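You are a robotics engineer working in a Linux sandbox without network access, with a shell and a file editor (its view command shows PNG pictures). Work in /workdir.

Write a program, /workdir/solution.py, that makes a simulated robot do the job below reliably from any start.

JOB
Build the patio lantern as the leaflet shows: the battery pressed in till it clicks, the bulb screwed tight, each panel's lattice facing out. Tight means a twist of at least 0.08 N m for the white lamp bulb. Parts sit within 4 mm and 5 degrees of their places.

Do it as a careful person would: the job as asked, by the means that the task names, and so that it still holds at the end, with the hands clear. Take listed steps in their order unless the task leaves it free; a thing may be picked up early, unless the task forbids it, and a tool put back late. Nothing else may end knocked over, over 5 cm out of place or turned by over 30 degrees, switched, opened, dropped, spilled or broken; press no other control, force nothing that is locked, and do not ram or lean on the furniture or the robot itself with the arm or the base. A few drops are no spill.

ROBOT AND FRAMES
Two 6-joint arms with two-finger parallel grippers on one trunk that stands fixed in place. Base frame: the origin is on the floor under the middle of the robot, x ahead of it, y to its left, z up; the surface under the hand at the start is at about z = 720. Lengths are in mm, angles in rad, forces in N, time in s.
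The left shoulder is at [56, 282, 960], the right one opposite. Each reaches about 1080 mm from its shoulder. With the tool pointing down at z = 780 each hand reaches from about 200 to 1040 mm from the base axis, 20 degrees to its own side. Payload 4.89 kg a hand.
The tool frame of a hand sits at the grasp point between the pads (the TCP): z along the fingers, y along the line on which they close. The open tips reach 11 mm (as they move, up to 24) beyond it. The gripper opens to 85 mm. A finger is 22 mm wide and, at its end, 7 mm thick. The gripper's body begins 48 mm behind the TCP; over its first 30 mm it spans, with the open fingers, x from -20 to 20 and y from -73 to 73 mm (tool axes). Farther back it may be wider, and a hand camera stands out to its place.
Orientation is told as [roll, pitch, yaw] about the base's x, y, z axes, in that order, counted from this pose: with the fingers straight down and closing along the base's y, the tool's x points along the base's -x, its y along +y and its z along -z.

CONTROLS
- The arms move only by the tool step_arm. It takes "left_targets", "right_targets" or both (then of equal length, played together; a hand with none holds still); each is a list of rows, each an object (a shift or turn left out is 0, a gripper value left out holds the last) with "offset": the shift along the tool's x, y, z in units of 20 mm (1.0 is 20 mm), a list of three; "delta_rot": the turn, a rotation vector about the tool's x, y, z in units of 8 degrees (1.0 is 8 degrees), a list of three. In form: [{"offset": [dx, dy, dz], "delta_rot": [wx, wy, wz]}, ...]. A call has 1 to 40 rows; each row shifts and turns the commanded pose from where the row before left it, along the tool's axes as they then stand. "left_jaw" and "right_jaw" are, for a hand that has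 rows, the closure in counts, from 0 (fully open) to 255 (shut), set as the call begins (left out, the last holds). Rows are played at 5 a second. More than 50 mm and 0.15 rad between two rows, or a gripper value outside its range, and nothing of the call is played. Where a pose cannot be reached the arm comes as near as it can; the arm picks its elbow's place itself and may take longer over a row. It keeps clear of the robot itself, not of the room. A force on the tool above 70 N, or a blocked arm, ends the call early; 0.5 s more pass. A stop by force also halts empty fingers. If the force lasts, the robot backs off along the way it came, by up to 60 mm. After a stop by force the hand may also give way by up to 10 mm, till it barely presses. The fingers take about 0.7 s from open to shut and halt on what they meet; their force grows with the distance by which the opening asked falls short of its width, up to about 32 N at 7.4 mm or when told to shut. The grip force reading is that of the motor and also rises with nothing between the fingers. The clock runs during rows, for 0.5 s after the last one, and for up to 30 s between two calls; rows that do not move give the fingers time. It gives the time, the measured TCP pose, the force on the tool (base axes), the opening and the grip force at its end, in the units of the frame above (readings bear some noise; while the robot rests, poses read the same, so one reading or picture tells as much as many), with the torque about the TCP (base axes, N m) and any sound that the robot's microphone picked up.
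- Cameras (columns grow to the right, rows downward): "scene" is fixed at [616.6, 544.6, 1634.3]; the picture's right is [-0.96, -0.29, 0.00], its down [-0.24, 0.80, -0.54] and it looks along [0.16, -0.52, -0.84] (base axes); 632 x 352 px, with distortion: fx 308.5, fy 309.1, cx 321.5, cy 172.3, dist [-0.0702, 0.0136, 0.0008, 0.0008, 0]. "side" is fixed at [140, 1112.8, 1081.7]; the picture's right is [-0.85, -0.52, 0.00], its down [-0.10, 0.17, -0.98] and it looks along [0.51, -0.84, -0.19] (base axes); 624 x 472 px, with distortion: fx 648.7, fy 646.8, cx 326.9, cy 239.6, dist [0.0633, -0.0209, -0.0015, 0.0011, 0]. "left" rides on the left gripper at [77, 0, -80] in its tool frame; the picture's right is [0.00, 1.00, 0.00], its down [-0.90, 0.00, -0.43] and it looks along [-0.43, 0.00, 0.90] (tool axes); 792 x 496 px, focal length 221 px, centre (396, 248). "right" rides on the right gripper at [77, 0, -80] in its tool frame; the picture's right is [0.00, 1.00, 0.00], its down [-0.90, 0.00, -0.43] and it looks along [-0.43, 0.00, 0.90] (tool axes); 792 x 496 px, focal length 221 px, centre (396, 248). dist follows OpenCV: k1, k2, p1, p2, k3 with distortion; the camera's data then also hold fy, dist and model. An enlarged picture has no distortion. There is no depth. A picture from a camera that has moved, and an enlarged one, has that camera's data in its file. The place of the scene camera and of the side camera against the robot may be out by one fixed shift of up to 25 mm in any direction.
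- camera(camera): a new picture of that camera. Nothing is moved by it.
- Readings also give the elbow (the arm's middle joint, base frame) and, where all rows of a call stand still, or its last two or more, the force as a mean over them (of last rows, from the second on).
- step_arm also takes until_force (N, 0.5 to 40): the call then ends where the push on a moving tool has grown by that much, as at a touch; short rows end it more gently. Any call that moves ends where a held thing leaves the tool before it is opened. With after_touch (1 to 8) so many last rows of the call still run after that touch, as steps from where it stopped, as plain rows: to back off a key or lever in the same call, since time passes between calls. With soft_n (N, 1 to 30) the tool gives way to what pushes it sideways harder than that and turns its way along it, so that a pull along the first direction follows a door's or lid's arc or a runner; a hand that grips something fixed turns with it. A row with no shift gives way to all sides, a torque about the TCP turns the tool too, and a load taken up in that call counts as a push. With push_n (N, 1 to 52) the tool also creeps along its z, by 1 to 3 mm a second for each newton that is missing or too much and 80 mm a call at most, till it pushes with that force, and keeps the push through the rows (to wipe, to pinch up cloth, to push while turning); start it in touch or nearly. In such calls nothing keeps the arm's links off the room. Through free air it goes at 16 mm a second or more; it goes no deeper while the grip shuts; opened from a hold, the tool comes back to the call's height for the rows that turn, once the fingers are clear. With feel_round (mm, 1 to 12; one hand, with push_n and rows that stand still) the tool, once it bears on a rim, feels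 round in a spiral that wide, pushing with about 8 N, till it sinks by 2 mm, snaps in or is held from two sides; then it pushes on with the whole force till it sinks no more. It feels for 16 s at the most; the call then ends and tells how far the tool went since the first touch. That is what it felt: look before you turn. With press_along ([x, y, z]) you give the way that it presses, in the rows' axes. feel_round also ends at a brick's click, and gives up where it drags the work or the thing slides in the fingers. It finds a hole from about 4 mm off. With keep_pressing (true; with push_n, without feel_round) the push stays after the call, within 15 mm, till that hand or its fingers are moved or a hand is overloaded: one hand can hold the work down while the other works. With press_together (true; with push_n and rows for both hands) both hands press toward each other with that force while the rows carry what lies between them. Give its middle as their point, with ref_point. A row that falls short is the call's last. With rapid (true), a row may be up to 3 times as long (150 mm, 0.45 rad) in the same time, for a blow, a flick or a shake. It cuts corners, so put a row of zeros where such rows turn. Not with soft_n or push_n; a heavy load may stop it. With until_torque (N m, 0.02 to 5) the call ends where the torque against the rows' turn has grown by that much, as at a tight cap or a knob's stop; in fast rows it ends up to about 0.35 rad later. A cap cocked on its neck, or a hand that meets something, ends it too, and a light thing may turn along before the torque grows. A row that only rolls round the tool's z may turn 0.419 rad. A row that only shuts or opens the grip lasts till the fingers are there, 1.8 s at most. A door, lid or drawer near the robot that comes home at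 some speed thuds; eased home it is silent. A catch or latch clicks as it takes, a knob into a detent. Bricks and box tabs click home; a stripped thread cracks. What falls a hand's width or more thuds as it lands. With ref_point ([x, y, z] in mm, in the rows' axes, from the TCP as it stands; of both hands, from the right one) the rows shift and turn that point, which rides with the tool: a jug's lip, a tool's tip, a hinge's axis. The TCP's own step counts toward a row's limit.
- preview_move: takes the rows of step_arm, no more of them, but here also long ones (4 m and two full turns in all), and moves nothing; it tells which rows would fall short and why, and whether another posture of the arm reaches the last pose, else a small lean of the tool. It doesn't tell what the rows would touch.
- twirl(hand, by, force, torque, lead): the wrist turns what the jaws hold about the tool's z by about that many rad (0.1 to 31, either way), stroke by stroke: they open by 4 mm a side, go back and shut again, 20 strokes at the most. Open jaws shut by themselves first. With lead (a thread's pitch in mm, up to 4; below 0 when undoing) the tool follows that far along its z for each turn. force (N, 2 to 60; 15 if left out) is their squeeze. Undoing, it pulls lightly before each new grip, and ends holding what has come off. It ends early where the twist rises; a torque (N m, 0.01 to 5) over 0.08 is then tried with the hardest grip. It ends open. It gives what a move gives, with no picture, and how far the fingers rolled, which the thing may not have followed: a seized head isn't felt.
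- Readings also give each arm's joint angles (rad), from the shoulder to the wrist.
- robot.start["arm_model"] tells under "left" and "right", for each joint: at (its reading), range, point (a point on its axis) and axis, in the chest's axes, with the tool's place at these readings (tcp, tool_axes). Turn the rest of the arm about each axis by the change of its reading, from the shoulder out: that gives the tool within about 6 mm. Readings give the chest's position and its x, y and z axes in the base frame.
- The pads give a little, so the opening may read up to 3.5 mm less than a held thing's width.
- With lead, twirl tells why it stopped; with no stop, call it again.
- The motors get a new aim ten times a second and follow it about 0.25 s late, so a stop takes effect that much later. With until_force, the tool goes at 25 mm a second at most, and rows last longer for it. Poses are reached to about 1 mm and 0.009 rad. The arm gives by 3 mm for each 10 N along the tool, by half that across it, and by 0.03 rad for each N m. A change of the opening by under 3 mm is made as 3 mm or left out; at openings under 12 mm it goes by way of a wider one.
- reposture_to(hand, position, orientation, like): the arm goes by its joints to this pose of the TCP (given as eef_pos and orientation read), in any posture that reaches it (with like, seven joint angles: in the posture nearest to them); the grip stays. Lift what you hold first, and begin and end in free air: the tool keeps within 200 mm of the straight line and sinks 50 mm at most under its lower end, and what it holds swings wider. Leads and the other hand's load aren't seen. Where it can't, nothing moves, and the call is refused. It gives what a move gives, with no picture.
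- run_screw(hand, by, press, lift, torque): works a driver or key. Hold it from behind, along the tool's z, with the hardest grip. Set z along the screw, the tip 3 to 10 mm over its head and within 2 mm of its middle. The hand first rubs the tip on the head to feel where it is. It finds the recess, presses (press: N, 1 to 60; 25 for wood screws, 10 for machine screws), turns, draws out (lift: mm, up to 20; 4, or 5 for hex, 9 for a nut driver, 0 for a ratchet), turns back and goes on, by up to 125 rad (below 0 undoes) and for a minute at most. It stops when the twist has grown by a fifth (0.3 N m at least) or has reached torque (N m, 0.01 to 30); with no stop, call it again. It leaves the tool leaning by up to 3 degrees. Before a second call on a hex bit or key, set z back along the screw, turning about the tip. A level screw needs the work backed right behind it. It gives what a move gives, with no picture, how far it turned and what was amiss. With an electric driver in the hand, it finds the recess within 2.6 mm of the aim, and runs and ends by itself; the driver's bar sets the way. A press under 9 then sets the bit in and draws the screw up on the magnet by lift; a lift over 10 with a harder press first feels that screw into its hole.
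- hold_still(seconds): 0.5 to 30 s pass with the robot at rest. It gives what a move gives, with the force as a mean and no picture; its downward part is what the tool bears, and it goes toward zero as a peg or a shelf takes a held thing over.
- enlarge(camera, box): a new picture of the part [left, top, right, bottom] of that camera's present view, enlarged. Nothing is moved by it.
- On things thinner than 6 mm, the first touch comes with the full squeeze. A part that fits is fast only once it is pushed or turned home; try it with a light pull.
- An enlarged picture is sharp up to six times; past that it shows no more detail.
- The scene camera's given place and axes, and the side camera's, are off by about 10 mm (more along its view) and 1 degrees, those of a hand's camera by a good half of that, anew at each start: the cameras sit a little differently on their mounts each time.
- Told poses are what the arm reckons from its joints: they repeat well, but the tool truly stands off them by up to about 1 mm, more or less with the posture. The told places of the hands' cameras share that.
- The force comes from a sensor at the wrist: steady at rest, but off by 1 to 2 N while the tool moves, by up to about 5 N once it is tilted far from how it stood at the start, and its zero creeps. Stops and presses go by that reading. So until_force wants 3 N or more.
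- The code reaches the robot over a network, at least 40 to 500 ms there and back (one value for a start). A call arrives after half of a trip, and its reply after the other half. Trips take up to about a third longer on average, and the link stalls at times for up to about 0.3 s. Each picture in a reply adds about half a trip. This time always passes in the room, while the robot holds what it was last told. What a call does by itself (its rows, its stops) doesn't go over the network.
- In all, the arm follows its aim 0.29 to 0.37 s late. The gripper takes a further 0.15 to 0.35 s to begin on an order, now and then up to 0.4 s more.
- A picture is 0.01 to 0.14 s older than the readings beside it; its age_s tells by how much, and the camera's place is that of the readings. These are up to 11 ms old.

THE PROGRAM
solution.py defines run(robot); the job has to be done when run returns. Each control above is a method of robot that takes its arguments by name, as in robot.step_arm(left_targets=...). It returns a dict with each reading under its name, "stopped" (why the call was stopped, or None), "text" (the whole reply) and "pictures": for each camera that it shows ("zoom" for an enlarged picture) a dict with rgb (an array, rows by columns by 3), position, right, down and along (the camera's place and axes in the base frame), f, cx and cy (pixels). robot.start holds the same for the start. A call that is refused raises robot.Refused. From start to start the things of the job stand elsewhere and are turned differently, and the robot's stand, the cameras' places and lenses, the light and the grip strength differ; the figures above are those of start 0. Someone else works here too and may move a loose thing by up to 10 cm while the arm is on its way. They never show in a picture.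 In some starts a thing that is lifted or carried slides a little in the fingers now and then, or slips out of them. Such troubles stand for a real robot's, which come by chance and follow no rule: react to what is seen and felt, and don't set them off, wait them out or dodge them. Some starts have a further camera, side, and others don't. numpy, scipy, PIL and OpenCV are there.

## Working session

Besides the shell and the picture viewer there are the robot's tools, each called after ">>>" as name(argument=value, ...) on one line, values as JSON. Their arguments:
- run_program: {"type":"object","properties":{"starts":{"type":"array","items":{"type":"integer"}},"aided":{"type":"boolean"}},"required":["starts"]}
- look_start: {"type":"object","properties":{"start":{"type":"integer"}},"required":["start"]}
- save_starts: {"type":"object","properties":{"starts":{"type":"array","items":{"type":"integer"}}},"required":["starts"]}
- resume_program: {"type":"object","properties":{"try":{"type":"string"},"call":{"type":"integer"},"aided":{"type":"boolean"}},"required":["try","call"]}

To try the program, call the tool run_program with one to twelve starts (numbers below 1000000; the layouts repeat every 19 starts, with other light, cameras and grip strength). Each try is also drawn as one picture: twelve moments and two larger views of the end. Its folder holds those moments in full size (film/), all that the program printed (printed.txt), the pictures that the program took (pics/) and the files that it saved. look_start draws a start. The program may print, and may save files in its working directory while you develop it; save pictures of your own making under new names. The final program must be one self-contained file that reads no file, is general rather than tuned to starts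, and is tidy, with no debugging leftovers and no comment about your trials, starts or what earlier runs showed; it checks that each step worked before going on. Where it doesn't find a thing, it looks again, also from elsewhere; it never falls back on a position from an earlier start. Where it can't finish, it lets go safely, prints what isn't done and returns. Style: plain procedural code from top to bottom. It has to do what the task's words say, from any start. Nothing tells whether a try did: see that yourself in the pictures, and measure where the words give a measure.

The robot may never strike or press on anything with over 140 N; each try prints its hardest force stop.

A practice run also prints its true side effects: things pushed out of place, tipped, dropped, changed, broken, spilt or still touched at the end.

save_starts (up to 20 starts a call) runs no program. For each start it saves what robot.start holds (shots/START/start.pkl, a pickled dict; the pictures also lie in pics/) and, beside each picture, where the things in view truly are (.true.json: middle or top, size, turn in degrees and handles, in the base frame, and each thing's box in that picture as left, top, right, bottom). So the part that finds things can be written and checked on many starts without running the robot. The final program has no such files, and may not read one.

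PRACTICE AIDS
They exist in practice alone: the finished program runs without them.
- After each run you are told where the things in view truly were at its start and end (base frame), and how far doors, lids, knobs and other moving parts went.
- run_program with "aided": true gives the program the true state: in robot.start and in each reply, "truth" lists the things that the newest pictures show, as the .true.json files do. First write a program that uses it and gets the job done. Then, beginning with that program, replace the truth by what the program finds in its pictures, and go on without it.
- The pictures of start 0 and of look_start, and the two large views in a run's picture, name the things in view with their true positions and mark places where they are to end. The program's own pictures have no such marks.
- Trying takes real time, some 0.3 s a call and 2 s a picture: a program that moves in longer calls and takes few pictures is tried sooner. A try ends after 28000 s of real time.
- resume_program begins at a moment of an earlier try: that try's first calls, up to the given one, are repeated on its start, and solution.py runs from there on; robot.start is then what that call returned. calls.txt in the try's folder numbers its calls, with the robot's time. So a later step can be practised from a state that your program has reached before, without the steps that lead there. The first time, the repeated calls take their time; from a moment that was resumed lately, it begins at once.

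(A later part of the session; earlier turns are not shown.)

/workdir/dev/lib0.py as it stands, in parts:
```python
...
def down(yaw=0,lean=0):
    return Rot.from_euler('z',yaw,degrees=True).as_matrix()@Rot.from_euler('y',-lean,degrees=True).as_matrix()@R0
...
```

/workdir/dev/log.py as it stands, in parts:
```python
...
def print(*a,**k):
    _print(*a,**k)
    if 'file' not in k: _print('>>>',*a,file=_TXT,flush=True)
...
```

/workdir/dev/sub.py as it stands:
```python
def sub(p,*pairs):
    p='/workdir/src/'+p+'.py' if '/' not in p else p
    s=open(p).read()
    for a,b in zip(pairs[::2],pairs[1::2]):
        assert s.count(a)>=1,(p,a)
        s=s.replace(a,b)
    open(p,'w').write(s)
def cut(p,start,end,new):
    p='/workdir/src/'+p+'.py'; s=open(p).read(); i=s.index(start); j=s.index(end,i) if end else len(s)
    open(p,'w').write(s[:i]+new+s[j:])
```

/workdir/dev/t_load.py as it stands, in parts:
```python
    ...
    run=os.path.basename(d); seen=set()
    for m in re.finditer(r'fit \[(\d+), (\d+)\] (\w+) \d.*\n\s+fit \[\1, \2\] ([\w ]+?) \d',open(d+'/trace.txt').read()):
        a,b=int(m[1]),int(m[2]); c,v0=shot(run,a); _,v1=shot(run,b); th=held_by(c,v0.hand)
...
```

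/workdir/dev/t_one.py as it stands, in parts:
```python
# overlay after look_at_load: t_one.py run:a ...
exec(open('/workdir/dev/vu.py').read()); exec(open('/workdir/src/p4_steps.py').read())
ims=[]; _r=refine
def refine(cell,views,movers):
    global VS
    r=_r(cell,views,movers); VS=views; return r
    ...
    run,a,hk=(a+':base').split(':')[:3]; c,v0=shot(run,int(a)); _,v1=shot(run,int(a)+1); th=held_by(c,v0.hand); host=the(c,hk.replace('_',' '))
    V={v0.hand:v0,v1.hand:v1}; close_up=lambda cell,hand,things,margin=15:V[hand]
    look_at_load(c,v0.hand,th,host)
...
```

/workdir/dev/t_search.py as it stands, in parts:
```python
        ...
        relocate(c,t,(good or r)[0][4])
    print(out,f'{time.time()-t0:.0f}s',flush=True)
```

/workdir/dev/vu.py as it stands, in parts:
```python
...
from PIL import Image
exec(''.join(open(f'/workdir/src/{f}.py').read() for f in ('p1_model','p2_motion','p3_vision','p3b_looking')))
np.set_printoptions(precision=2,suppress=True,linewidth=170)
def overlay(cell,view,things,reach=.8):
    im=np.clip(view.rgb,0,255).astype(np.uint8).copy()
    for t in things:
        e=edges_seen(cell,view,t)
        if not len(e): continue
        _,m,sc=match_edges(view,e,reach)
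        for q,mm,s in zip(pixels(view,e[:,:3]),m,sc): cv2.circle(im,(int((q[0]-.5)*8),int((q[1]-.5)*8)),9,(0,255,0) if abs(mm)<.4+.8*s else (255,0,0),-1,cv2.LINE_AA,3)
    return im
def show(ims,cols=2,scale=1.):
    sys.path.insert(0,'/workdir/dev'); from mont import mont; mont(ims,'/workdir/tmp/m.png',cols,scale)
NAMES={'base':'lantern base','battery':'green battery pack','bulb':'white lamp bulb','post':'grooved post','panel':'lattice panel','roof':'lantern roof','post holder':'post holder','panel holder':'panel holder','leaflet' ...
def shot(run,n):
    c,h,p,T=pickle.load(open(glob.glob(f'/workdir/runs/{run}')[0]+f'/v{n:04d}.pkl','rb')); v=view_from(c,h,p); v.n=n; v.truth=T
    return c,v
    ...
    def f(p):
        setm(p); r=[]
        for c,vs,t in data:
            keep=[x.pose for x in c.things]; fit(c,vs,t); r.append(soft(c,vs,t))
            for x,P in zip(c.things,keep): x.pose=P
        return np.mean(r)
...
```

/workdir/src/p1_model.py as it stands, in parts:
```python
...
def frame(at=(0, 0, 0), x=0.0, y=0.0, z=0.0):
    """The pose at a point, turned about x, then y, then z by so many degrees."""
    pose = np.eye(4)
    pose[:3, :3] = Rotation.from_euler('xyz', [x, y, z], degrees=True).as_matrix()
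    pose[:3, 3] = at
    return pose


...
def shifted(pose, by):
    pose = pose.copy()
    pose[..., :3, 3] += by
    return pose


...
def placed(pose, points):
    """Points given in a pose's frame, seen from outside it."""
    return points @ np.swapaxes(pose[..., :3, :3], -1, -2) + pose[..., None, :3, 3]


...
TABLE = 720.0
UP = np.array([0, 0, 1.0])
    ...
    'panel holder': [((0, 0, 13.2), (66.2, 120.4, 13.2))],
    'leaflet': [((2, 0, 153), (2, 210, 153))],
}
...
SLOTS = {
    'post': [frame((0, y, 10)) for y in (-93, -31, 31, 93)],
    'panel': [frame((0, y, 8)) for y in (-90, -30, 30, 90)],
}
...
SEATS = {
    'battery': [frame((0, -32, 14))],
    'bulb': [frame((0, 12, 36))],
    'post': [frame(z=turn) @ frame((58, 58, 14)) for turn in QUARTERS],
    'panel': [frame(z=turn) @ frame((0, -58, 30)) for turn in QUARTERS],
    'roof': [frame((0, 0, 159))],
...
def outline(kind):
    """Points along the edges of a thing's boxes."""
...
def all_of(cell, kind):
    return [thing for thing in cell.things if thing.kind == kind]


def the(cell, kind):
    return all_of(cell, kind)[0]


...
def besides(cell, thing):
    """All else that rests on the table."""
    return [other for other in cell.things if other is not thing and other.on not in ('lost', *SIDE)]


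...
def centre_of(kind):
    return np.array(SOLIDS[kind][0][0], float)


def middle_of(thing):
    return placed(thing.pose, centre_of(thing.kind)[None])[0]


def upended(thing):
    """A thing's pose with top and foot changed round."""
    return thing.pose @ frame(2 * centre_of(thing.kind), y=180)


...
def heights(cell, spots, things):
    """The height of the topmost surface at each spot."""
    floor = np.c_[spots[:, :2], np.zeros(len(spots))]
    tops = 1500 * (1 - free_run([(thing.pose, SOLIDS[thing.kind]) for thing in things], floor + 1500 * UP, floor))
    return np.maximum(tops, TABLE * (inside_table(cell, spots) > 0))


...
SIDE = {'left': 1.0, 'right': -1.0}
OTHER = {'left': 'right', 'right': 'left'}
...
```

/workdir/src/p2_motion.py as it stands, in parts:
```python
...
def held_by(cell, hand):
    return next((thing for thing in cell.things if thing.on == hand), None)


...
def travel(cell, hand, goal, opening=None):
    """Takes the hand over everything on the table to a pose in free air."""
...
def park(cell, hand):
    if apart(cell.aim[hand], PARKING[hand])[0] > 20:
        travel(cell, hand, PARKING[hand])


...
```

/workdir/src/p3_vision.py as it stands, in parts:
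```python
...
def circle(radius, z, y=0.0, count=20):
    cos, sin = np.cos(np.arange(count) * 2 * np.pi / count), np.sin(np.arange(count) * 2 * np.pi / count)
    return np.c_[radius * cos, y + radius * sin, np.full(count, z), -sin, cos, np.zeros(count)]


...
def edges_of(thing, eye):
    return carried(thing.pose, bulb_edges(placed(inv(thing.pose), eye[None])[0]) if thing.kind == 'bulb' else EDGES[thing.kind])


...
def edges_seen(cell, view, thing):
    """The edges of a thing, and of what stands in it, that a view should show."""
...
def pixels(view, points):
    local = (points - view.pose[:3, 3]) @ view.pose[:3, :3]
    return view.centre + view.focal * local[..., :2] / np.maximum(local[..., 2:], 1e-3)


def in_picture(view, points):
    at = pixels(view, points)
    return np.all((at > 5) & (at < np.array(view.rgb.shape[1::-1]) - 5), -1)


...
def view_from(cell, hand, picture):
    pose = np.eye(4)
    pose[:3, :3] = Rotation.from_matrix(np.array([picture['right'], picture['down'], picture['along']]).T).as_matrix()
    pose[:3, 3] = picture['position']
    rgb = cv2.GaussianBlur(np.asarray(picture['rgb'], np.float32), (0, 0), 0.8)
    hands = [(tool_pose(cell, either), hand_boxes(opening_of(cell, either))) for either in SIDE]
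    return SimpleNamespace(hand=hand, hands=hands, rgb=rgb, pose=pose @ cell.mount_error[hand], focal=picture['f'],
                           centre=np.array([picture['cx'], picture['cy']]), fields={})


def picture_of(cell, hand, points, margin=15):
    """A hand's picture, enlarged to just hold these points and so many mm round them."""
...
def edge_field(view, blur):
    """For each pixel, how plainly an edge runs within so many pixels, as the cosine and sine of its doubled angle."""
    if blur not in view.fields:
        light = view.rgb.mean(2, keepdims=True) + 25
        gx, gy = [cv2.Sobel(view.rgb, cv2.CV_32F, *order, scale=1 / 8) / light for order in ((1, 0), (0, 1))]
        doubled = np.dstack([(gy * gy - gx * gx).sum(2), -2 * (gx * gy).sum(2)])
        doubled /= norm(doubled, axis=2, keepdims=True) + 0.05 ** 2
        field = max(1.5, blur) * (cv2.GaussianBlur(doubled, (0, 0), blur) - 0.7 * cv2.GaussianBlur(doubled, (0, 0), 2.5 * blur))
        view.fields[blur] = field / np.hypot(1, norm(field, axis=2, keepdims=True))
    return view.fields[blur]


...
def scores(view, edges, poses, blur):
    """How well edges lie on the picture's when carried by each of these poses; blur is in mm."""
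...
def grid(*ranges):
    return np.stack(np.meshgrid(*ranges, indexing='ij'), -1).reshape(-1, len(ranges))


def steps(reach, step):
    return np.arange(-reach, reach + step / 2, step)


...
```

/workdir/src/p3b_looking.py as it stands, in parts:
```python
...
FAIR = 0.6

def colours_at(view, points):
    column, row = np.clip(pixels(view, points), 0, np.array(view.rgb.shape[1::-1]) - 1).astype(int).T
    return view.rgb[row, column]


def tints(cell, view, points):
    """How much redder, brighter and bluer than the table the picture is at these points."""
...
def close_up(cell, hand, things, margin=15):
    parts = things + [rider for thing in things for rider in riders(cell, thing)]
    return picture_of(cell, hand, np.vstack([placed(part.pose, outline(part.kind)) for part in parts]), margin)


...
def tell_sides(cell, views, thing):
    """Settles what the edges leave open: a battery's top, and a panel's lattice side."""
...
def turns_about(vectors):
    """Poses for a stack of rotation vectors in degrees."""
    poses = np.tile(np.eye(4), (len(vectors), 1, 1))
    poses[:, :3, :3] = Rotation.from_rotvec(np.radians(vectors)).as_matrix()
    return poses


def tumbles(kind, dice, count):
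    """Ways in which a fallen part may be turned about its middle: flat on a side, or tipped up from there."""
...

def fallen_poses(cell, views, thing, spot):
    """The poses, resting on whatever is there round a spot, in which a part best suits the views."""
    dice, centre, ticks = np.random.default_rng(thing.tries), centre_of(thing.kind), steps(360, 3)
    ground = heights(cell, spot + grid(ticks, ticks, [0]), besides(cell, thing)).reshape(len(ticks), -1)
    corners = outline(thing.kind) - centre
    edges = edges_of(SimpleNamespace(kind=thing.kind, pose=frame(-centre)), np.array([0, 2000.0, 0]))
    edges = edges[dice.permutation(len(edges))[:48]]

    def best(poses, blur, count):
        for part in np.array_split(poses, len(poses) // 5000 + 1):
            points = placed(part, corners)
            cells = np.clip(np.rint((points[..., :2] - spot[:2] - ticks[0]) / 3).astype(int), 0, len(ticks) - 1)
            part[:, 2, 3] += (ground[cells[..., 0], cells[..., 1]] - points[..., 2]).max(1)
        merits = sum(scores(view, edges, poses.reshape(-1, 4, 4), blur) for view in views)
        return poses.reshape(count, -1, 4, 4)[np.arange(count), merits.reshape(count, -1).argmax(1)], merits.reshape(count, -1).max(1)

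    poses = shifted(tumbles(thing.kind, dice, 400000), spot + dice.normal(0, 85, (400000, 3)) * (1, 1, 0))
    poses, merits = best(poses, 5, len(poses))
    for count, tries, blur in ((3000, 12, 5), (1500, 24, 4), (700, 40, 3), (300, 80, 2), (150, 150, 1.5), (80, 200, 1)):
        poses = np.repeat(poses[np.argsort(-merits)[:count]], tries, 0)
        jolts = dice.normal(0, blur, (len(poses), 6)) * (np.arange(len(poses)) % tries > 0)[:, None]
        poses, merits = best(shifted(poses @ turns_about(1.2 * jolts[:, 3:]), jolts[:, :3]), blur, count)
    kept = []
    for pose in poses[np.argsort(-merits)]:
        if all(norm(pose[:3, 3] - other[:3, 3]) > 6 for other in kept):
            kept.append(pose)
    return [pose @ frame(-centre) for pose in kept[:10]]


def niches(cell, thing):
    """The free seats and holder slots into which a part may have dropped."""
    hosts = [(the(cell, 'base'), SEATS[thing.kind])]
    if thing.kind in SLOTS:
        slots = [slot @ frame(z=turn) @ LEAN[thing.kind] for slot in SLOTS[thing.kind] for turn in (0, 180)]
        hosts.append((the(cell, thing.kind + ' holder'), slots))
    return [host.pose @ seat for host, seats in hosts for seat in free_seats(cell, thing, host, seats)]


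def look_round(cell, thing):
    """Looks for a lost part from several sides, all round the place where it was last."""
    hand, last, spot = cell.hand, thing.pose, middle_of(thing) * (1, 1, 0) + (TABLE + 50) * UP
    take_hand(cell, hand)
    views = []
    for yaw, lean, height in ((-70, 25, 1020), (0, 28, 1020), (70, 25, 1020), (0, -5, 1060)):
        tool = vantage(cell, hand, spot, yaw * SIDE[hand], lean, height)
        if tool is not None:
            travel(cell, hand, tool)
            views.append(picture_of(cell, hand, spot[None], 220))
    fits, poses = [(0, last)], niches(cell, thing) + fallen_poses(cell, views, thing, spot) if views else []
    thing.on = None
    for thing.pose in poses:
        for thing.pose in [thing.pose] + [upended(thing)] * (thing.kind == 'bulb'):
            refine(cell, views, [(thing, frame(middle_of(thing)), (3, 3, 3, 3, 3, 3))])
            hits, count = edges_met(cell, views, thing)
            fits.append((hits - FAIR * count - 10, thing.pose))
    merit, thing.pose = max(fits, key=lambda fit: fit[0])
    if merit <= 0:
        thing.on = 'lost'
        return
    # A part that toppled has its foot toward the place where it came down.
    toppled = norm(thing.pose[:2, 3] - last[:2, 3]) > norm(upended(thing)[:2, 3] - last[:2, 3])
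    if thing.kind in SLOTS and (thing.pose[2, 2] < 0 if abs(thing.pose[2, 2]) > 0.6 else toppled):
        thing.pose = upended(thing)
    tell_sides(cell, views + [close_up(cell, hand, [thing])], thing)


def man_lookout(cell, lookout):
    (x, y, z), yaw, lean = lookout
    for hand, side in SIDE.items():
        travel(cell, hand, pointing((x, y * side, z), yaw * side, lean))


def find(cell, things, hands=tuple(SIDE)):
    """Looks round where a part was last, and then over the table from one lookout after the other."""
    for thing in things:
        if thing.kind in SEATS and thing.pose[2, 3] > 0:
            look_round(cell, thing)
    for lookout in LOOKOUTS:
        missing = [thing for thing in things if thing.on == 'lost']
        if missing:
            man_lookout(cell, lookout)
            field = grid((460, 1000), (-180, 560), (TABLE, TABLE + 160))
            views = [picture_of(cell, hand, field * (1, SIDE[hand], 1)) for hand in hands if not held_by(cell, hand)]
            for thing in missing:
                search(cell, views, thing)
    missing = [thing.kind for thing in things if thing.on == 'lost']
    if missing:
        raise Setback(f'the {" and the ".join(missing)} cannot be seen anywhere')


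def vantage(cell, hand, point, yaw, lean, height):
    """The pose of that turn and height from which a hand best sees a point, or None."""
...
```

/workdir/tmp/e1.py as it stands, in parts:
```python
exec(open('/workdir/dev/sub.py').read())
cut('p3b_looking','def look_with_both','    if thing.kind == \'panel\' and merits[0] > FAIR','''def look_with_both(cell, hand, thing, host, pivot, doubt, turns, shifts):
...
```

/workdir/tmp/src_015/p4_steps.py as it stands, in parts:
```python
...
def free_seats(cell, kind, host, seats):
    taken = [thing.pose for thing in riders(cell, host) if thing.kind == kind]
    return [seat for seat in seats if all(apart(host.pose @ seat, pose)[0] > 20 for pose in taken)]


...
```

View /workdir/tmp/m.png

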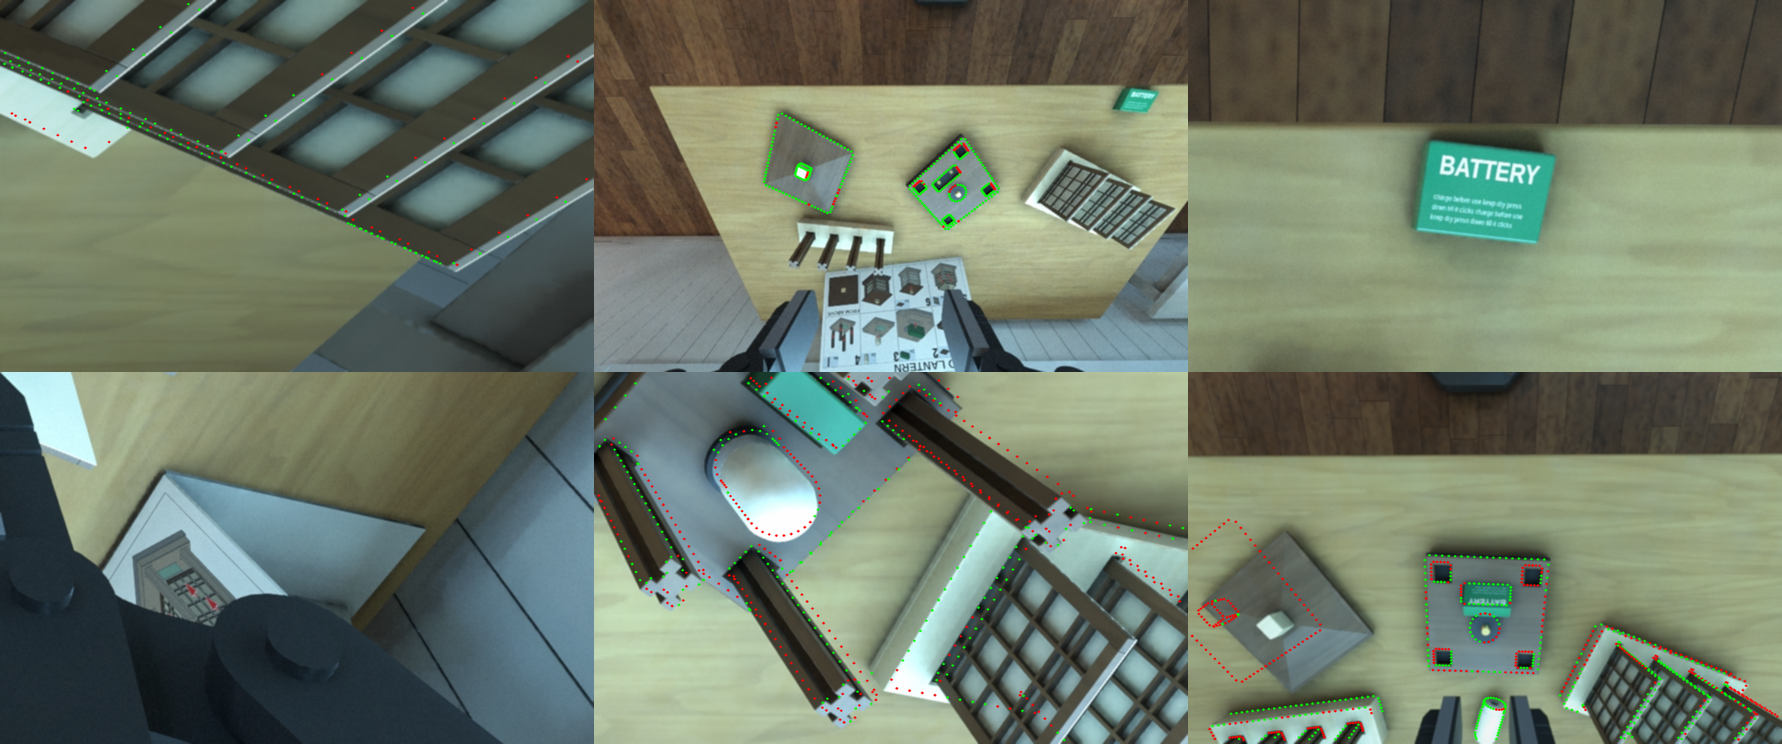

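```bash
cd /workdir && cp -r src tmp/src_018 && cat > tmp/e2.py <<'E'
exec(open('/workdir/dev/sub.py').read())
sub('p1_model',"'leaflet': [((2, 0, 153), (2, 210, 153))],","'leaflet': [((2, 0, 153), (2, 210, 153)), ((135, 0, 153), (130, 208, 2))],")
sub('p3_vision','''def in_picture(view, points):
    at = pixels(view, points)
    return np.all((at > 5) & (at < np.array(view.rgb.shape[1::-1]) - 5), -1)
''','''def values_at(view, image, points):
    column, row = np.clip(pixels(view, points), 0, np.array(image.shape[1::-1]) - 1).astype(int).T
    return image[row, column]


def in_picture(view, points):
    return values_at(view, view.usable, points) > 0
''',
'''    return SimpleNamespace(hand=hand, hands=hands, rgb=rgb, pose=pose @ cell.mount_error[hand], focal=picture['f'],
                           centre=np.array([picture['cx'], picture['cy']]), fields={})
''','''    usable = np.pad(np.ones(np.subtract(rgb.shape[:2], 10), np.uint8), 5)
    return SimpleNamespace(hand=hand, hands=hands, rgb=rgb, usable=usable, pose=pose @ cell.mount_error[hand],
                           focal=picture['f'], centre=np.array([picture['cx'], picture['cy']]), fields={})


def unexplained(cell, view, sought):
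    """A view without the other things' edges, and without the patterned ones among them."""
    usable = view.usable.copy()
    for thing in besides(cell, sought):
        if thing.kind in ('leaflet', 'panel', 'post'):
            points = placed(thing.pose, outline(thing.kind))
            cv2.fillConvexPoly(usable, cv2.convexHull(np.int32(np.clip(pixels(view, points), -5000, 5000))), 0)
        points = edges_seen(cell, view, thing)[:, :3]
        for at, depth in zip(pixels(view, points), (points - view.pose[:3, 3]) @ view.pose[:3, 2]):
            cv2.circle(usable, (int(at[0]), int(at[1])), int(4 * view.focal / max(depth, 50)) + 1, 0, -1)
    return SimpleNamespace(**{**vars(view), 'usable': usable, 'fields': {}})
''',
'''        doubled /= norm(doubled, axis=2, keepdims=True) + 0.05 ** 2
''','''        doubled *= view.usable[..., None] / (norm(doubled, axis=2, keepdims=True) + 0.05 ** 2)
''')
sub('p3b_looking','''def colours_at(view, points):
    column, row = np.clip(pixels(view, points), 0, np.array(view.rgb.shape[1::-1]) - 1).astype(int).T
    return view.rgb[row, column]


''','','colours_at(view, ','values_at(view, view.rgb, ')
cut('p3b_looking','def fallen_poses','def man_lookout','''def niches(cell, thing):
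    """The free seats and holder slots into which a part may have dropped."""
    hosts = [(the(cell, 'base'), SEATS)] + [(holder, SLOTS) for holder in all_of(cell, thing.kind + ' holder')]
    return np.array([host.pose @ seat for host, seats in hosts for seat in free_seats(cell, thing, host, seats[thing.kind])])


def fallen_poses(cell, views, thing, spot):
    """The poses in which a part best suits the views, resting on whatever is there round a spot or stuck in a niche."""
    dice, centre, ticks = np.random.default_rng(thing.tries), centre_of(thing.kind), steps(360, 3)
    ground = heights(cell, spot + grid(ticks, ticks, [0]), besides(cell, thing)).reshape(len(ticks), -1)
    ground = cv2.erode(ground, np.ones((3, 3)))
    corners = outline(thing.kind) - centre
    edges = edges_of(SimpleNamespace(kind=thing.kind, pose=frame(-centre)), np.array([0, 2000.0, 0]))
    edges = edges[dice.permutation(len(edges))[:48]]

    def aloft(poses):
        points = placed(poses, corners)
        cells = np.clip(np.rint((points[..., :2] - spot[:2] - ticks[0]) / 3).astype(int), 0, len(ticks) - 1)
        return (points[..., 2] - ground[cells[..., 0], cells[..., 1]]).min(1)

    def best(poses, blur, count, sunk):
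        for part in np.array_split(poses, len(poses) // 5000 + 1):
            rise = aloft(part)
            part[:, 2, 3] += np.clip(rise, -sunk, 0) - rise
        merits = sum(scores(view, edges, poses, blur) for view in views).reshape(count, -1)
        return poses.reshape(count, -1, 4, 4)[np.arange(count), merits.argmax(1)], merits.max(1)

    def climb(poses, stages, sunk):
        poses, merits = best(poses, stages[0][2], len(poses), sunk)
        for count, tries, blur in stages:
            poses = np.repeat(poses[np.argsort(-merits)[:count]], tries, 0)
            jolts = dice.normal(0, blur, (len(poses), 6)) * (np.arange(len(poses)) % tries > 0)[:, None]
            poses, merits = best(shifted(poses @ turns_about(1.2 * jolts[:, 3:]), jolts[:, :3]), blur, count, max(sunk, 25 - 5 * blur))
        kept = []
        for pose in poses[np.argsort(-merits)]:
            if all(norm(pose[:3, 3] - other[:3, 3]) > 6 for other in kept):
                kept.append(pose)
        return [pose @ frame(-centre) for pose in kept]

    stages = ((3000, 12, 5), (1500, 24, 4), (700, 40, 3), (300, 80, 2), (150, 150, 1.5), (80, 200, 1))
    loose = shifted(tumbles(thing.kind, dice, 400000), spot + dice.normal(0, 85, (400000, 3)) * (1, 1, 0))
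    stuck = dice.permutation(np.repeat(niches(cell, thing), 20000, 0))[:20000]
    stuck = stuck @ turns_about(dice.normal(0, 5, (20000, 3)) * (1, 1, 0.2)) @ frame(centre)
    return climb(loose, stages, 0)[:10] + climb(stuck, stages[3:], 140)[:4]


def locate(cell, views, thing, spot):
    """Notes the pose round a spot that the views bear out best for a lost part, if there is one."""
    views, fits = [unexplained(cell, view, thing) for view in views], [(0, thing.pose)]
    poses = fallen_poses(cell, views, thing, spot)
    if thing.kind == 'bulb':
        poses += [upended(SimpleNamespace(kind='bulb', pose=pose)) for pose in poses]
    thing.on = None
    for pose in poses:
        thing.pose = pose
        refine(cell, views, [(thing, frame(middle_of(thing)), (3, 3, 3, 3, 3, 3))])
        hits, count = edges_met(cell, views, thing)
        fits.append((hits - FAIR * count - 10, thing.pose))
    merit, thing.pose = max(fits, key=lambda fit: fit[0])
    thing.on = None if merit > 0 else 'lost'


def look_round(cell, thing):
    """Looks for a lost part from several sides, all round the place where it was last."""
    hand, last, spot = cell.hand, thing.pose, middle_of(thing) * (1, 1, 0) + (TABLE + 50) * UP
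    park(cell, OTHER[hand])
    views = []
    for yaw, lean, height in ((-70, 25, 1020), (0, 28, 1020), (70, 25, 1020), (0, -5, 1060)):
        tool = vantage(cell, hand, spot, yaw * SIDE[hand], lean, height)
        if tool is not None:
            travel(cell, hand, tool)
            views.append(picture_of(cell, hand, spot[None], 220))
    if views:
        locate(cell, views, thing, spot)
    if thing.on is None:
        # A part that toppled has its foot toward the place where it came down.
        toppled = norm(thing.pose[:2, 3] - last[:2, 3]) > norm(upended(thing)[:2, 3] - last[:2, 3])
        if thing.kind in SLOTS and (thing.pose[2, 2] < 0 if abs(thing.pose[2, 2]) > 0.6 else toppled):
            thing.pose = upended(thing)
        tell_sides(cell, views + [close_up(cell, hand, [thing])], thing)


''')
sub('p3b_looking',"        if thing.kind in SEATS and thing.pose[2, 3] > 0:","        if thing.kind in SEATS and thing.pose[2, 3] > 0 and not held_by(cell, cell.hand):")
E
python3 tmp/e2.py; cat > dev/t_round.py <<'E'
# replay of look_round on dumps
exec(open('/workdir/dev/vu.py').read()); exec(open('/workdir/src/p4_steps.py').read())
import re,os
HALF={'base':23.5,'battery':18,'bulb':37,'post':78,'panel':69.5,'roof':28}
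_em=edges_met
def edges_met(c,vs,t):
    h,n=_em(c,vs,t); F.append((round(h-FAIR*n-10),h,n,middle_of(t).round())); return h,n
ims=[]
for d in sorted(sum([glob.glob('/workdir/runs/'+a) for a in sys.argv[1].split(',')],[])):
    run=os.path.basename(d); ns=[]
    for l in open(d+'/trace.txt'):
        m=re.match(r'(\d+) \S*look_round/picture_of enlarge',l)
        if m and 'close_up' not in l: ns.append(int(m[1]))
        m=re.match(r'\s+look_round (\w+) ',l)
        if m:
            got,ns=ns[-4:],[]
            if not got or m[1]=='roof' and len(sys.argv)<3: continue
            if len(sys.argv)>2 and str(got[0]) not in sys.argv[2:]: continue
            c=shot(run,got[-1])[0]; vs=[shot(run,n)[1] for n in got]
            lost=[t for t in c.things if t.on=='lost' and t.kind==m[1]]
            th=max(lost,key=lambda t:t.number) ; spot=middle_of(th)*(1,1,0)+770*UP; F=[]; t0=time.time()
            locate(c,vs,th,spot); mid=(th.pose@[0,0,HALF[th.kind],1])[:3]
            L=vs[-1].truth[NAMES[th.kind]][-4:]; x=min(L,key=lambda x:norm(x['centre']-mid)); tl=np.degrees(np.arccos(abs(th.pose[2,2])))
            F.sort(key=lambda f:-f[0]); far=[f[0] for f in F if norm(f[3]-F[0][3])>15]
            print(run,got[0],th.kind,th.on,(mid-x['centre']).round(1),f"tilt {tl:.0f}/{x['tilt']}",F[0][:3],'next',far[:1],f'{time.time()-t0:.0f}s',flush=True)
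            if len(sys.argv)>2: ims+=[overlay(c,u,[th])//2*(1+u.usable[...,None]) for u in [unexplained(c,v,th) for v in vs]]
if ims: show(ims,4,.55)
E
(python3 dev/t_round.py '018_start1[3-5]' > tmp/l1.txt 2>&1 & python3 dev/t_round.py '018_start1[678],018_start7,018_start2*,018_start0' > tmp/l2.txt 2>&1; wait); cat tmp/l1.txt tmp/l2.txt
```

```text
018_start13 311 panel None [-0.  -1.  -0.8] tilt 8/7 (27, np.int64(147), 184) next [-1] 5s
018_start13 366 panel None [ 566.  -207.7 -737.6] tilt 79/7 (7, np.int64(43), 43) next [7] 2s
018_start14 89 battery None [-1.1  0.5 -0.5] tilt 90/90 (83, np.int64(248), 259) next [-30] 4s
018_start14 328 panel None [-1.2  0.2  1.4] tilt 7/7 (44, np.int64(154), 166) next [10] 5s
018_start14 410 panel None [-0.7  0.7  0.7] tilt 90/90 (70, np.int64(243), 271) next [-73] 4s
018_start15 275 panel None [ 0.6 -0.1  1. ] tilt 89/89 (60, np.int64(218), 247) next [-74] 5s
018_start15 293 panel None [ 0.8 -0.3  1.5] tilt 89/89 (53, np.int64(218), 259) next [-38] 5s
018_start15 325 panel lost [182.2 -84.3  -9.4] tilt 29/4 (0, np.int64(50), 67) next [-13] 3s
018_start15 345 panel None [-0.2  1.8  0.7] tilt 89/89 (57, np.int64(234), 278) next [48] 4s
018_start15 422 panel None [-0.  -0.6  0.2] tilt 6/7 (48, np.int64(189), 218) next [-43] 5s
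018_start15 489 panel None [-1.   1.9 -0.4] tilt 70/109 (95, np.int64(289), 307) next [69] 5s
018_start15 532 panel None [-0.5  1.8 -0.6] tilt 72/108 (104, np.int64(323), 348) next [52] 4s
018_start15 594 panel None [-0.7  2.  -1.9] tilt 6/7 (22, np.int64(98), 110) next [-23] 4s
018_start15 622 panel None [-1.4  0.7  4.3] tilt 10/7 (3, np.int64(32), 32) next [0] 4s
018_start15 649 panel None [ 292.9 -271.9  146.8] tilt 76/0 (17, np.int64(79), 86) next [0] 4s
018_start15 673 panel None [ 362.9 -231.3  142. ] tilt 78/0 (24, np.int64(88), 90) next [23] 3s
018_start0 107 battery None [-0.8 -0.7  0.2] tilt 1/0 (89, np.int64(253), 256) next [-30] 4s
018_start0 121 battery None [-1.2 -1.8 -0.1] tilt 1/0 (78, np.int64(246), 264) next [-28] 4s
018_start16 310 panel None [ 0.1 -0.2  1.3] tilt 77/103 (98, np.int64(292), 307) next [-58] 5s
018_start16 337 panel None [ 0.7 -0.5  1.3] tilt 77/103 (107, np.int64(326), 348) next [-83] 4s
018_start16 361 panel None [-171.9  -54.2   19.7] tilt 71/103 (24, np.int64(152), 196) next [-43] 5s
018_start16 387 panel None [ 0.7 -0.6 -0.5] tilt 77/103 (57, np.int64(263), 326) next [23] 4s
018_start16 425 panel None [-0.8 -1.1 -0.3] tilt 77/103 (63, np.int64(268), 325) next [44] 5s
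018_start17 301 panel None [ 1.2 -1.9  1.7] tilt 89/89 (86, np.int64(261), 275) next [-13] 4s
018_start17 398 panel None [ 0.4 -1.4  2.2] tilt 7/7 (57, np.int64(184), 195) next [17] 5s
018_start18 376 panel None [-1.1 -2.9  2. ] tilt 90/90 (87, np.int64(276), 299) next [-22] 5s
018_start20 82 bulb None [-0.7  0.3  1.8] tilt 89/90 (72, np.int64(206), 206) next [-9] 4s
018_start20 111 bulb None [-0.6  0.4  1.8] tilt 89/90 (71, np.int64(205), 206) next [-10] 4s
018_start20 142 bulb None [-0.9  0.3  1.9] tilt 89/90 (72, np.int64(206), 206) next [-10] 4s
018_start21 110 battery lost [ -5.7  -1.  -19.3] tilt 0/48 (2, np.int64(82), 116) next [-8] 4s
018_start21 147 bulb None [-0.8 -0.   2.5] tilt 88/90 (71, np.int64(232), 252) next [-59] 4s
018_start21 181 bulb None [-0.7 -0.1  2.3] tilt 88/90 (74, np.int64(235), 252) next [-47] 4s
018_start21 216 bulb None [-0.5 -0.1  2.6] tilt 88/90 (71, np.int64(232), 252) next [-64] 4s
018_start22 199 post None [ 1.1  0.2 -0.1] tilt 0/0 (37, np.int64(129), 136) next [-10] 5s
018_start22 247 post None [0.6 0.2 0.2] tilt 0/0 (52, np.int64(159), 162) next [-4] 5s
018_start22 293 post lost [  0.8   0.8 -30. ] tilt 0/0 (-5, np.int64(78), 122) next [-13] 5s
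018_start22 342 post None [ 0.7 -0.2  0.2] tilt 0/0 (74, np.int64(218), 223) next [-29] 5s
018_start23 69 bulb lost [ 611.5 -239.5  742. ] tilt 47/92 (-32, np.int64(11), 55) next [-32] 5s
018_start23 103 bulb lost [ 611.5 -239.5  742. ] tilt 47/92 (-27, np.int64(3), 33) next [-32] 5s
018_start23 176 bulb lost [848.1   7.3 721. ] tilt 90/92 (-9, np.int64(11), 16) next [-19] 4s
018_start23 196 battery lost [70.5 74.  19.3] tilt 51/90 (-12, np.int64(10), 20) next [-23] 4s
018_start23 222 bulb lost [ 446.8 -235.   721. ] tilt 90/92 (-55, np.int64(32), 129) next [-65] 5s
018_start23 253 bulb lost [ 446.5 -235.1  721. ] tilt 90/92 (-55, np.int64(32), 129) next [-73] 5s
018_start7 349 panel None [ 1.7  8.1 -6.8] tilt 68/68 (15, np.int64(153), 214) next [-5] 5s
018_start7 380 panel lost [ -1.5  -2.  -46.1] tilt 86/4 (-13, np.int64(20), 38) next [-20] 5s
018_start7 420 panel lost [ -5.8   0.7 -43.8] tilt 0/12 (-12, np.int64(147), 249) next [-15] 5s
018_start7 452 panel lost [181.4  46.2  12.2] tilt 29/74 (6, np.int64(154), 230) next [-5] 5s
018_start7 497 panel None [ 1.2 -0.6  0.2] tilt 77/103 (52, np.int64(252), 316) next [-13] 5s
```

```bash
cd /workdir && wc -l src/*.py && cat build.sh
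```

```text
  348 src/p1_model.py
  182 src/p2_motion.py
  297 src/p3_vision.py
  420 src/p3b_looking.py
  662 src/p4_steps.py
 1909 total
#!/bin/sh
# dev build (with logging) or final build: ./build.sh [final]
cd /workdir
cat src/p1_model.py src/p2_motion.py src/p3_vision.py src/p3b_looking.py src/p4_steps.py > solution.py
[ "$1" = final ] || cat dev/log.py >> solution.py
[ "$1" = drops ] && cat dev/drops.txt dev/drop.py >> solution.py
python3 -c "import ast;ast.parse(open('solution.py').read())"
```

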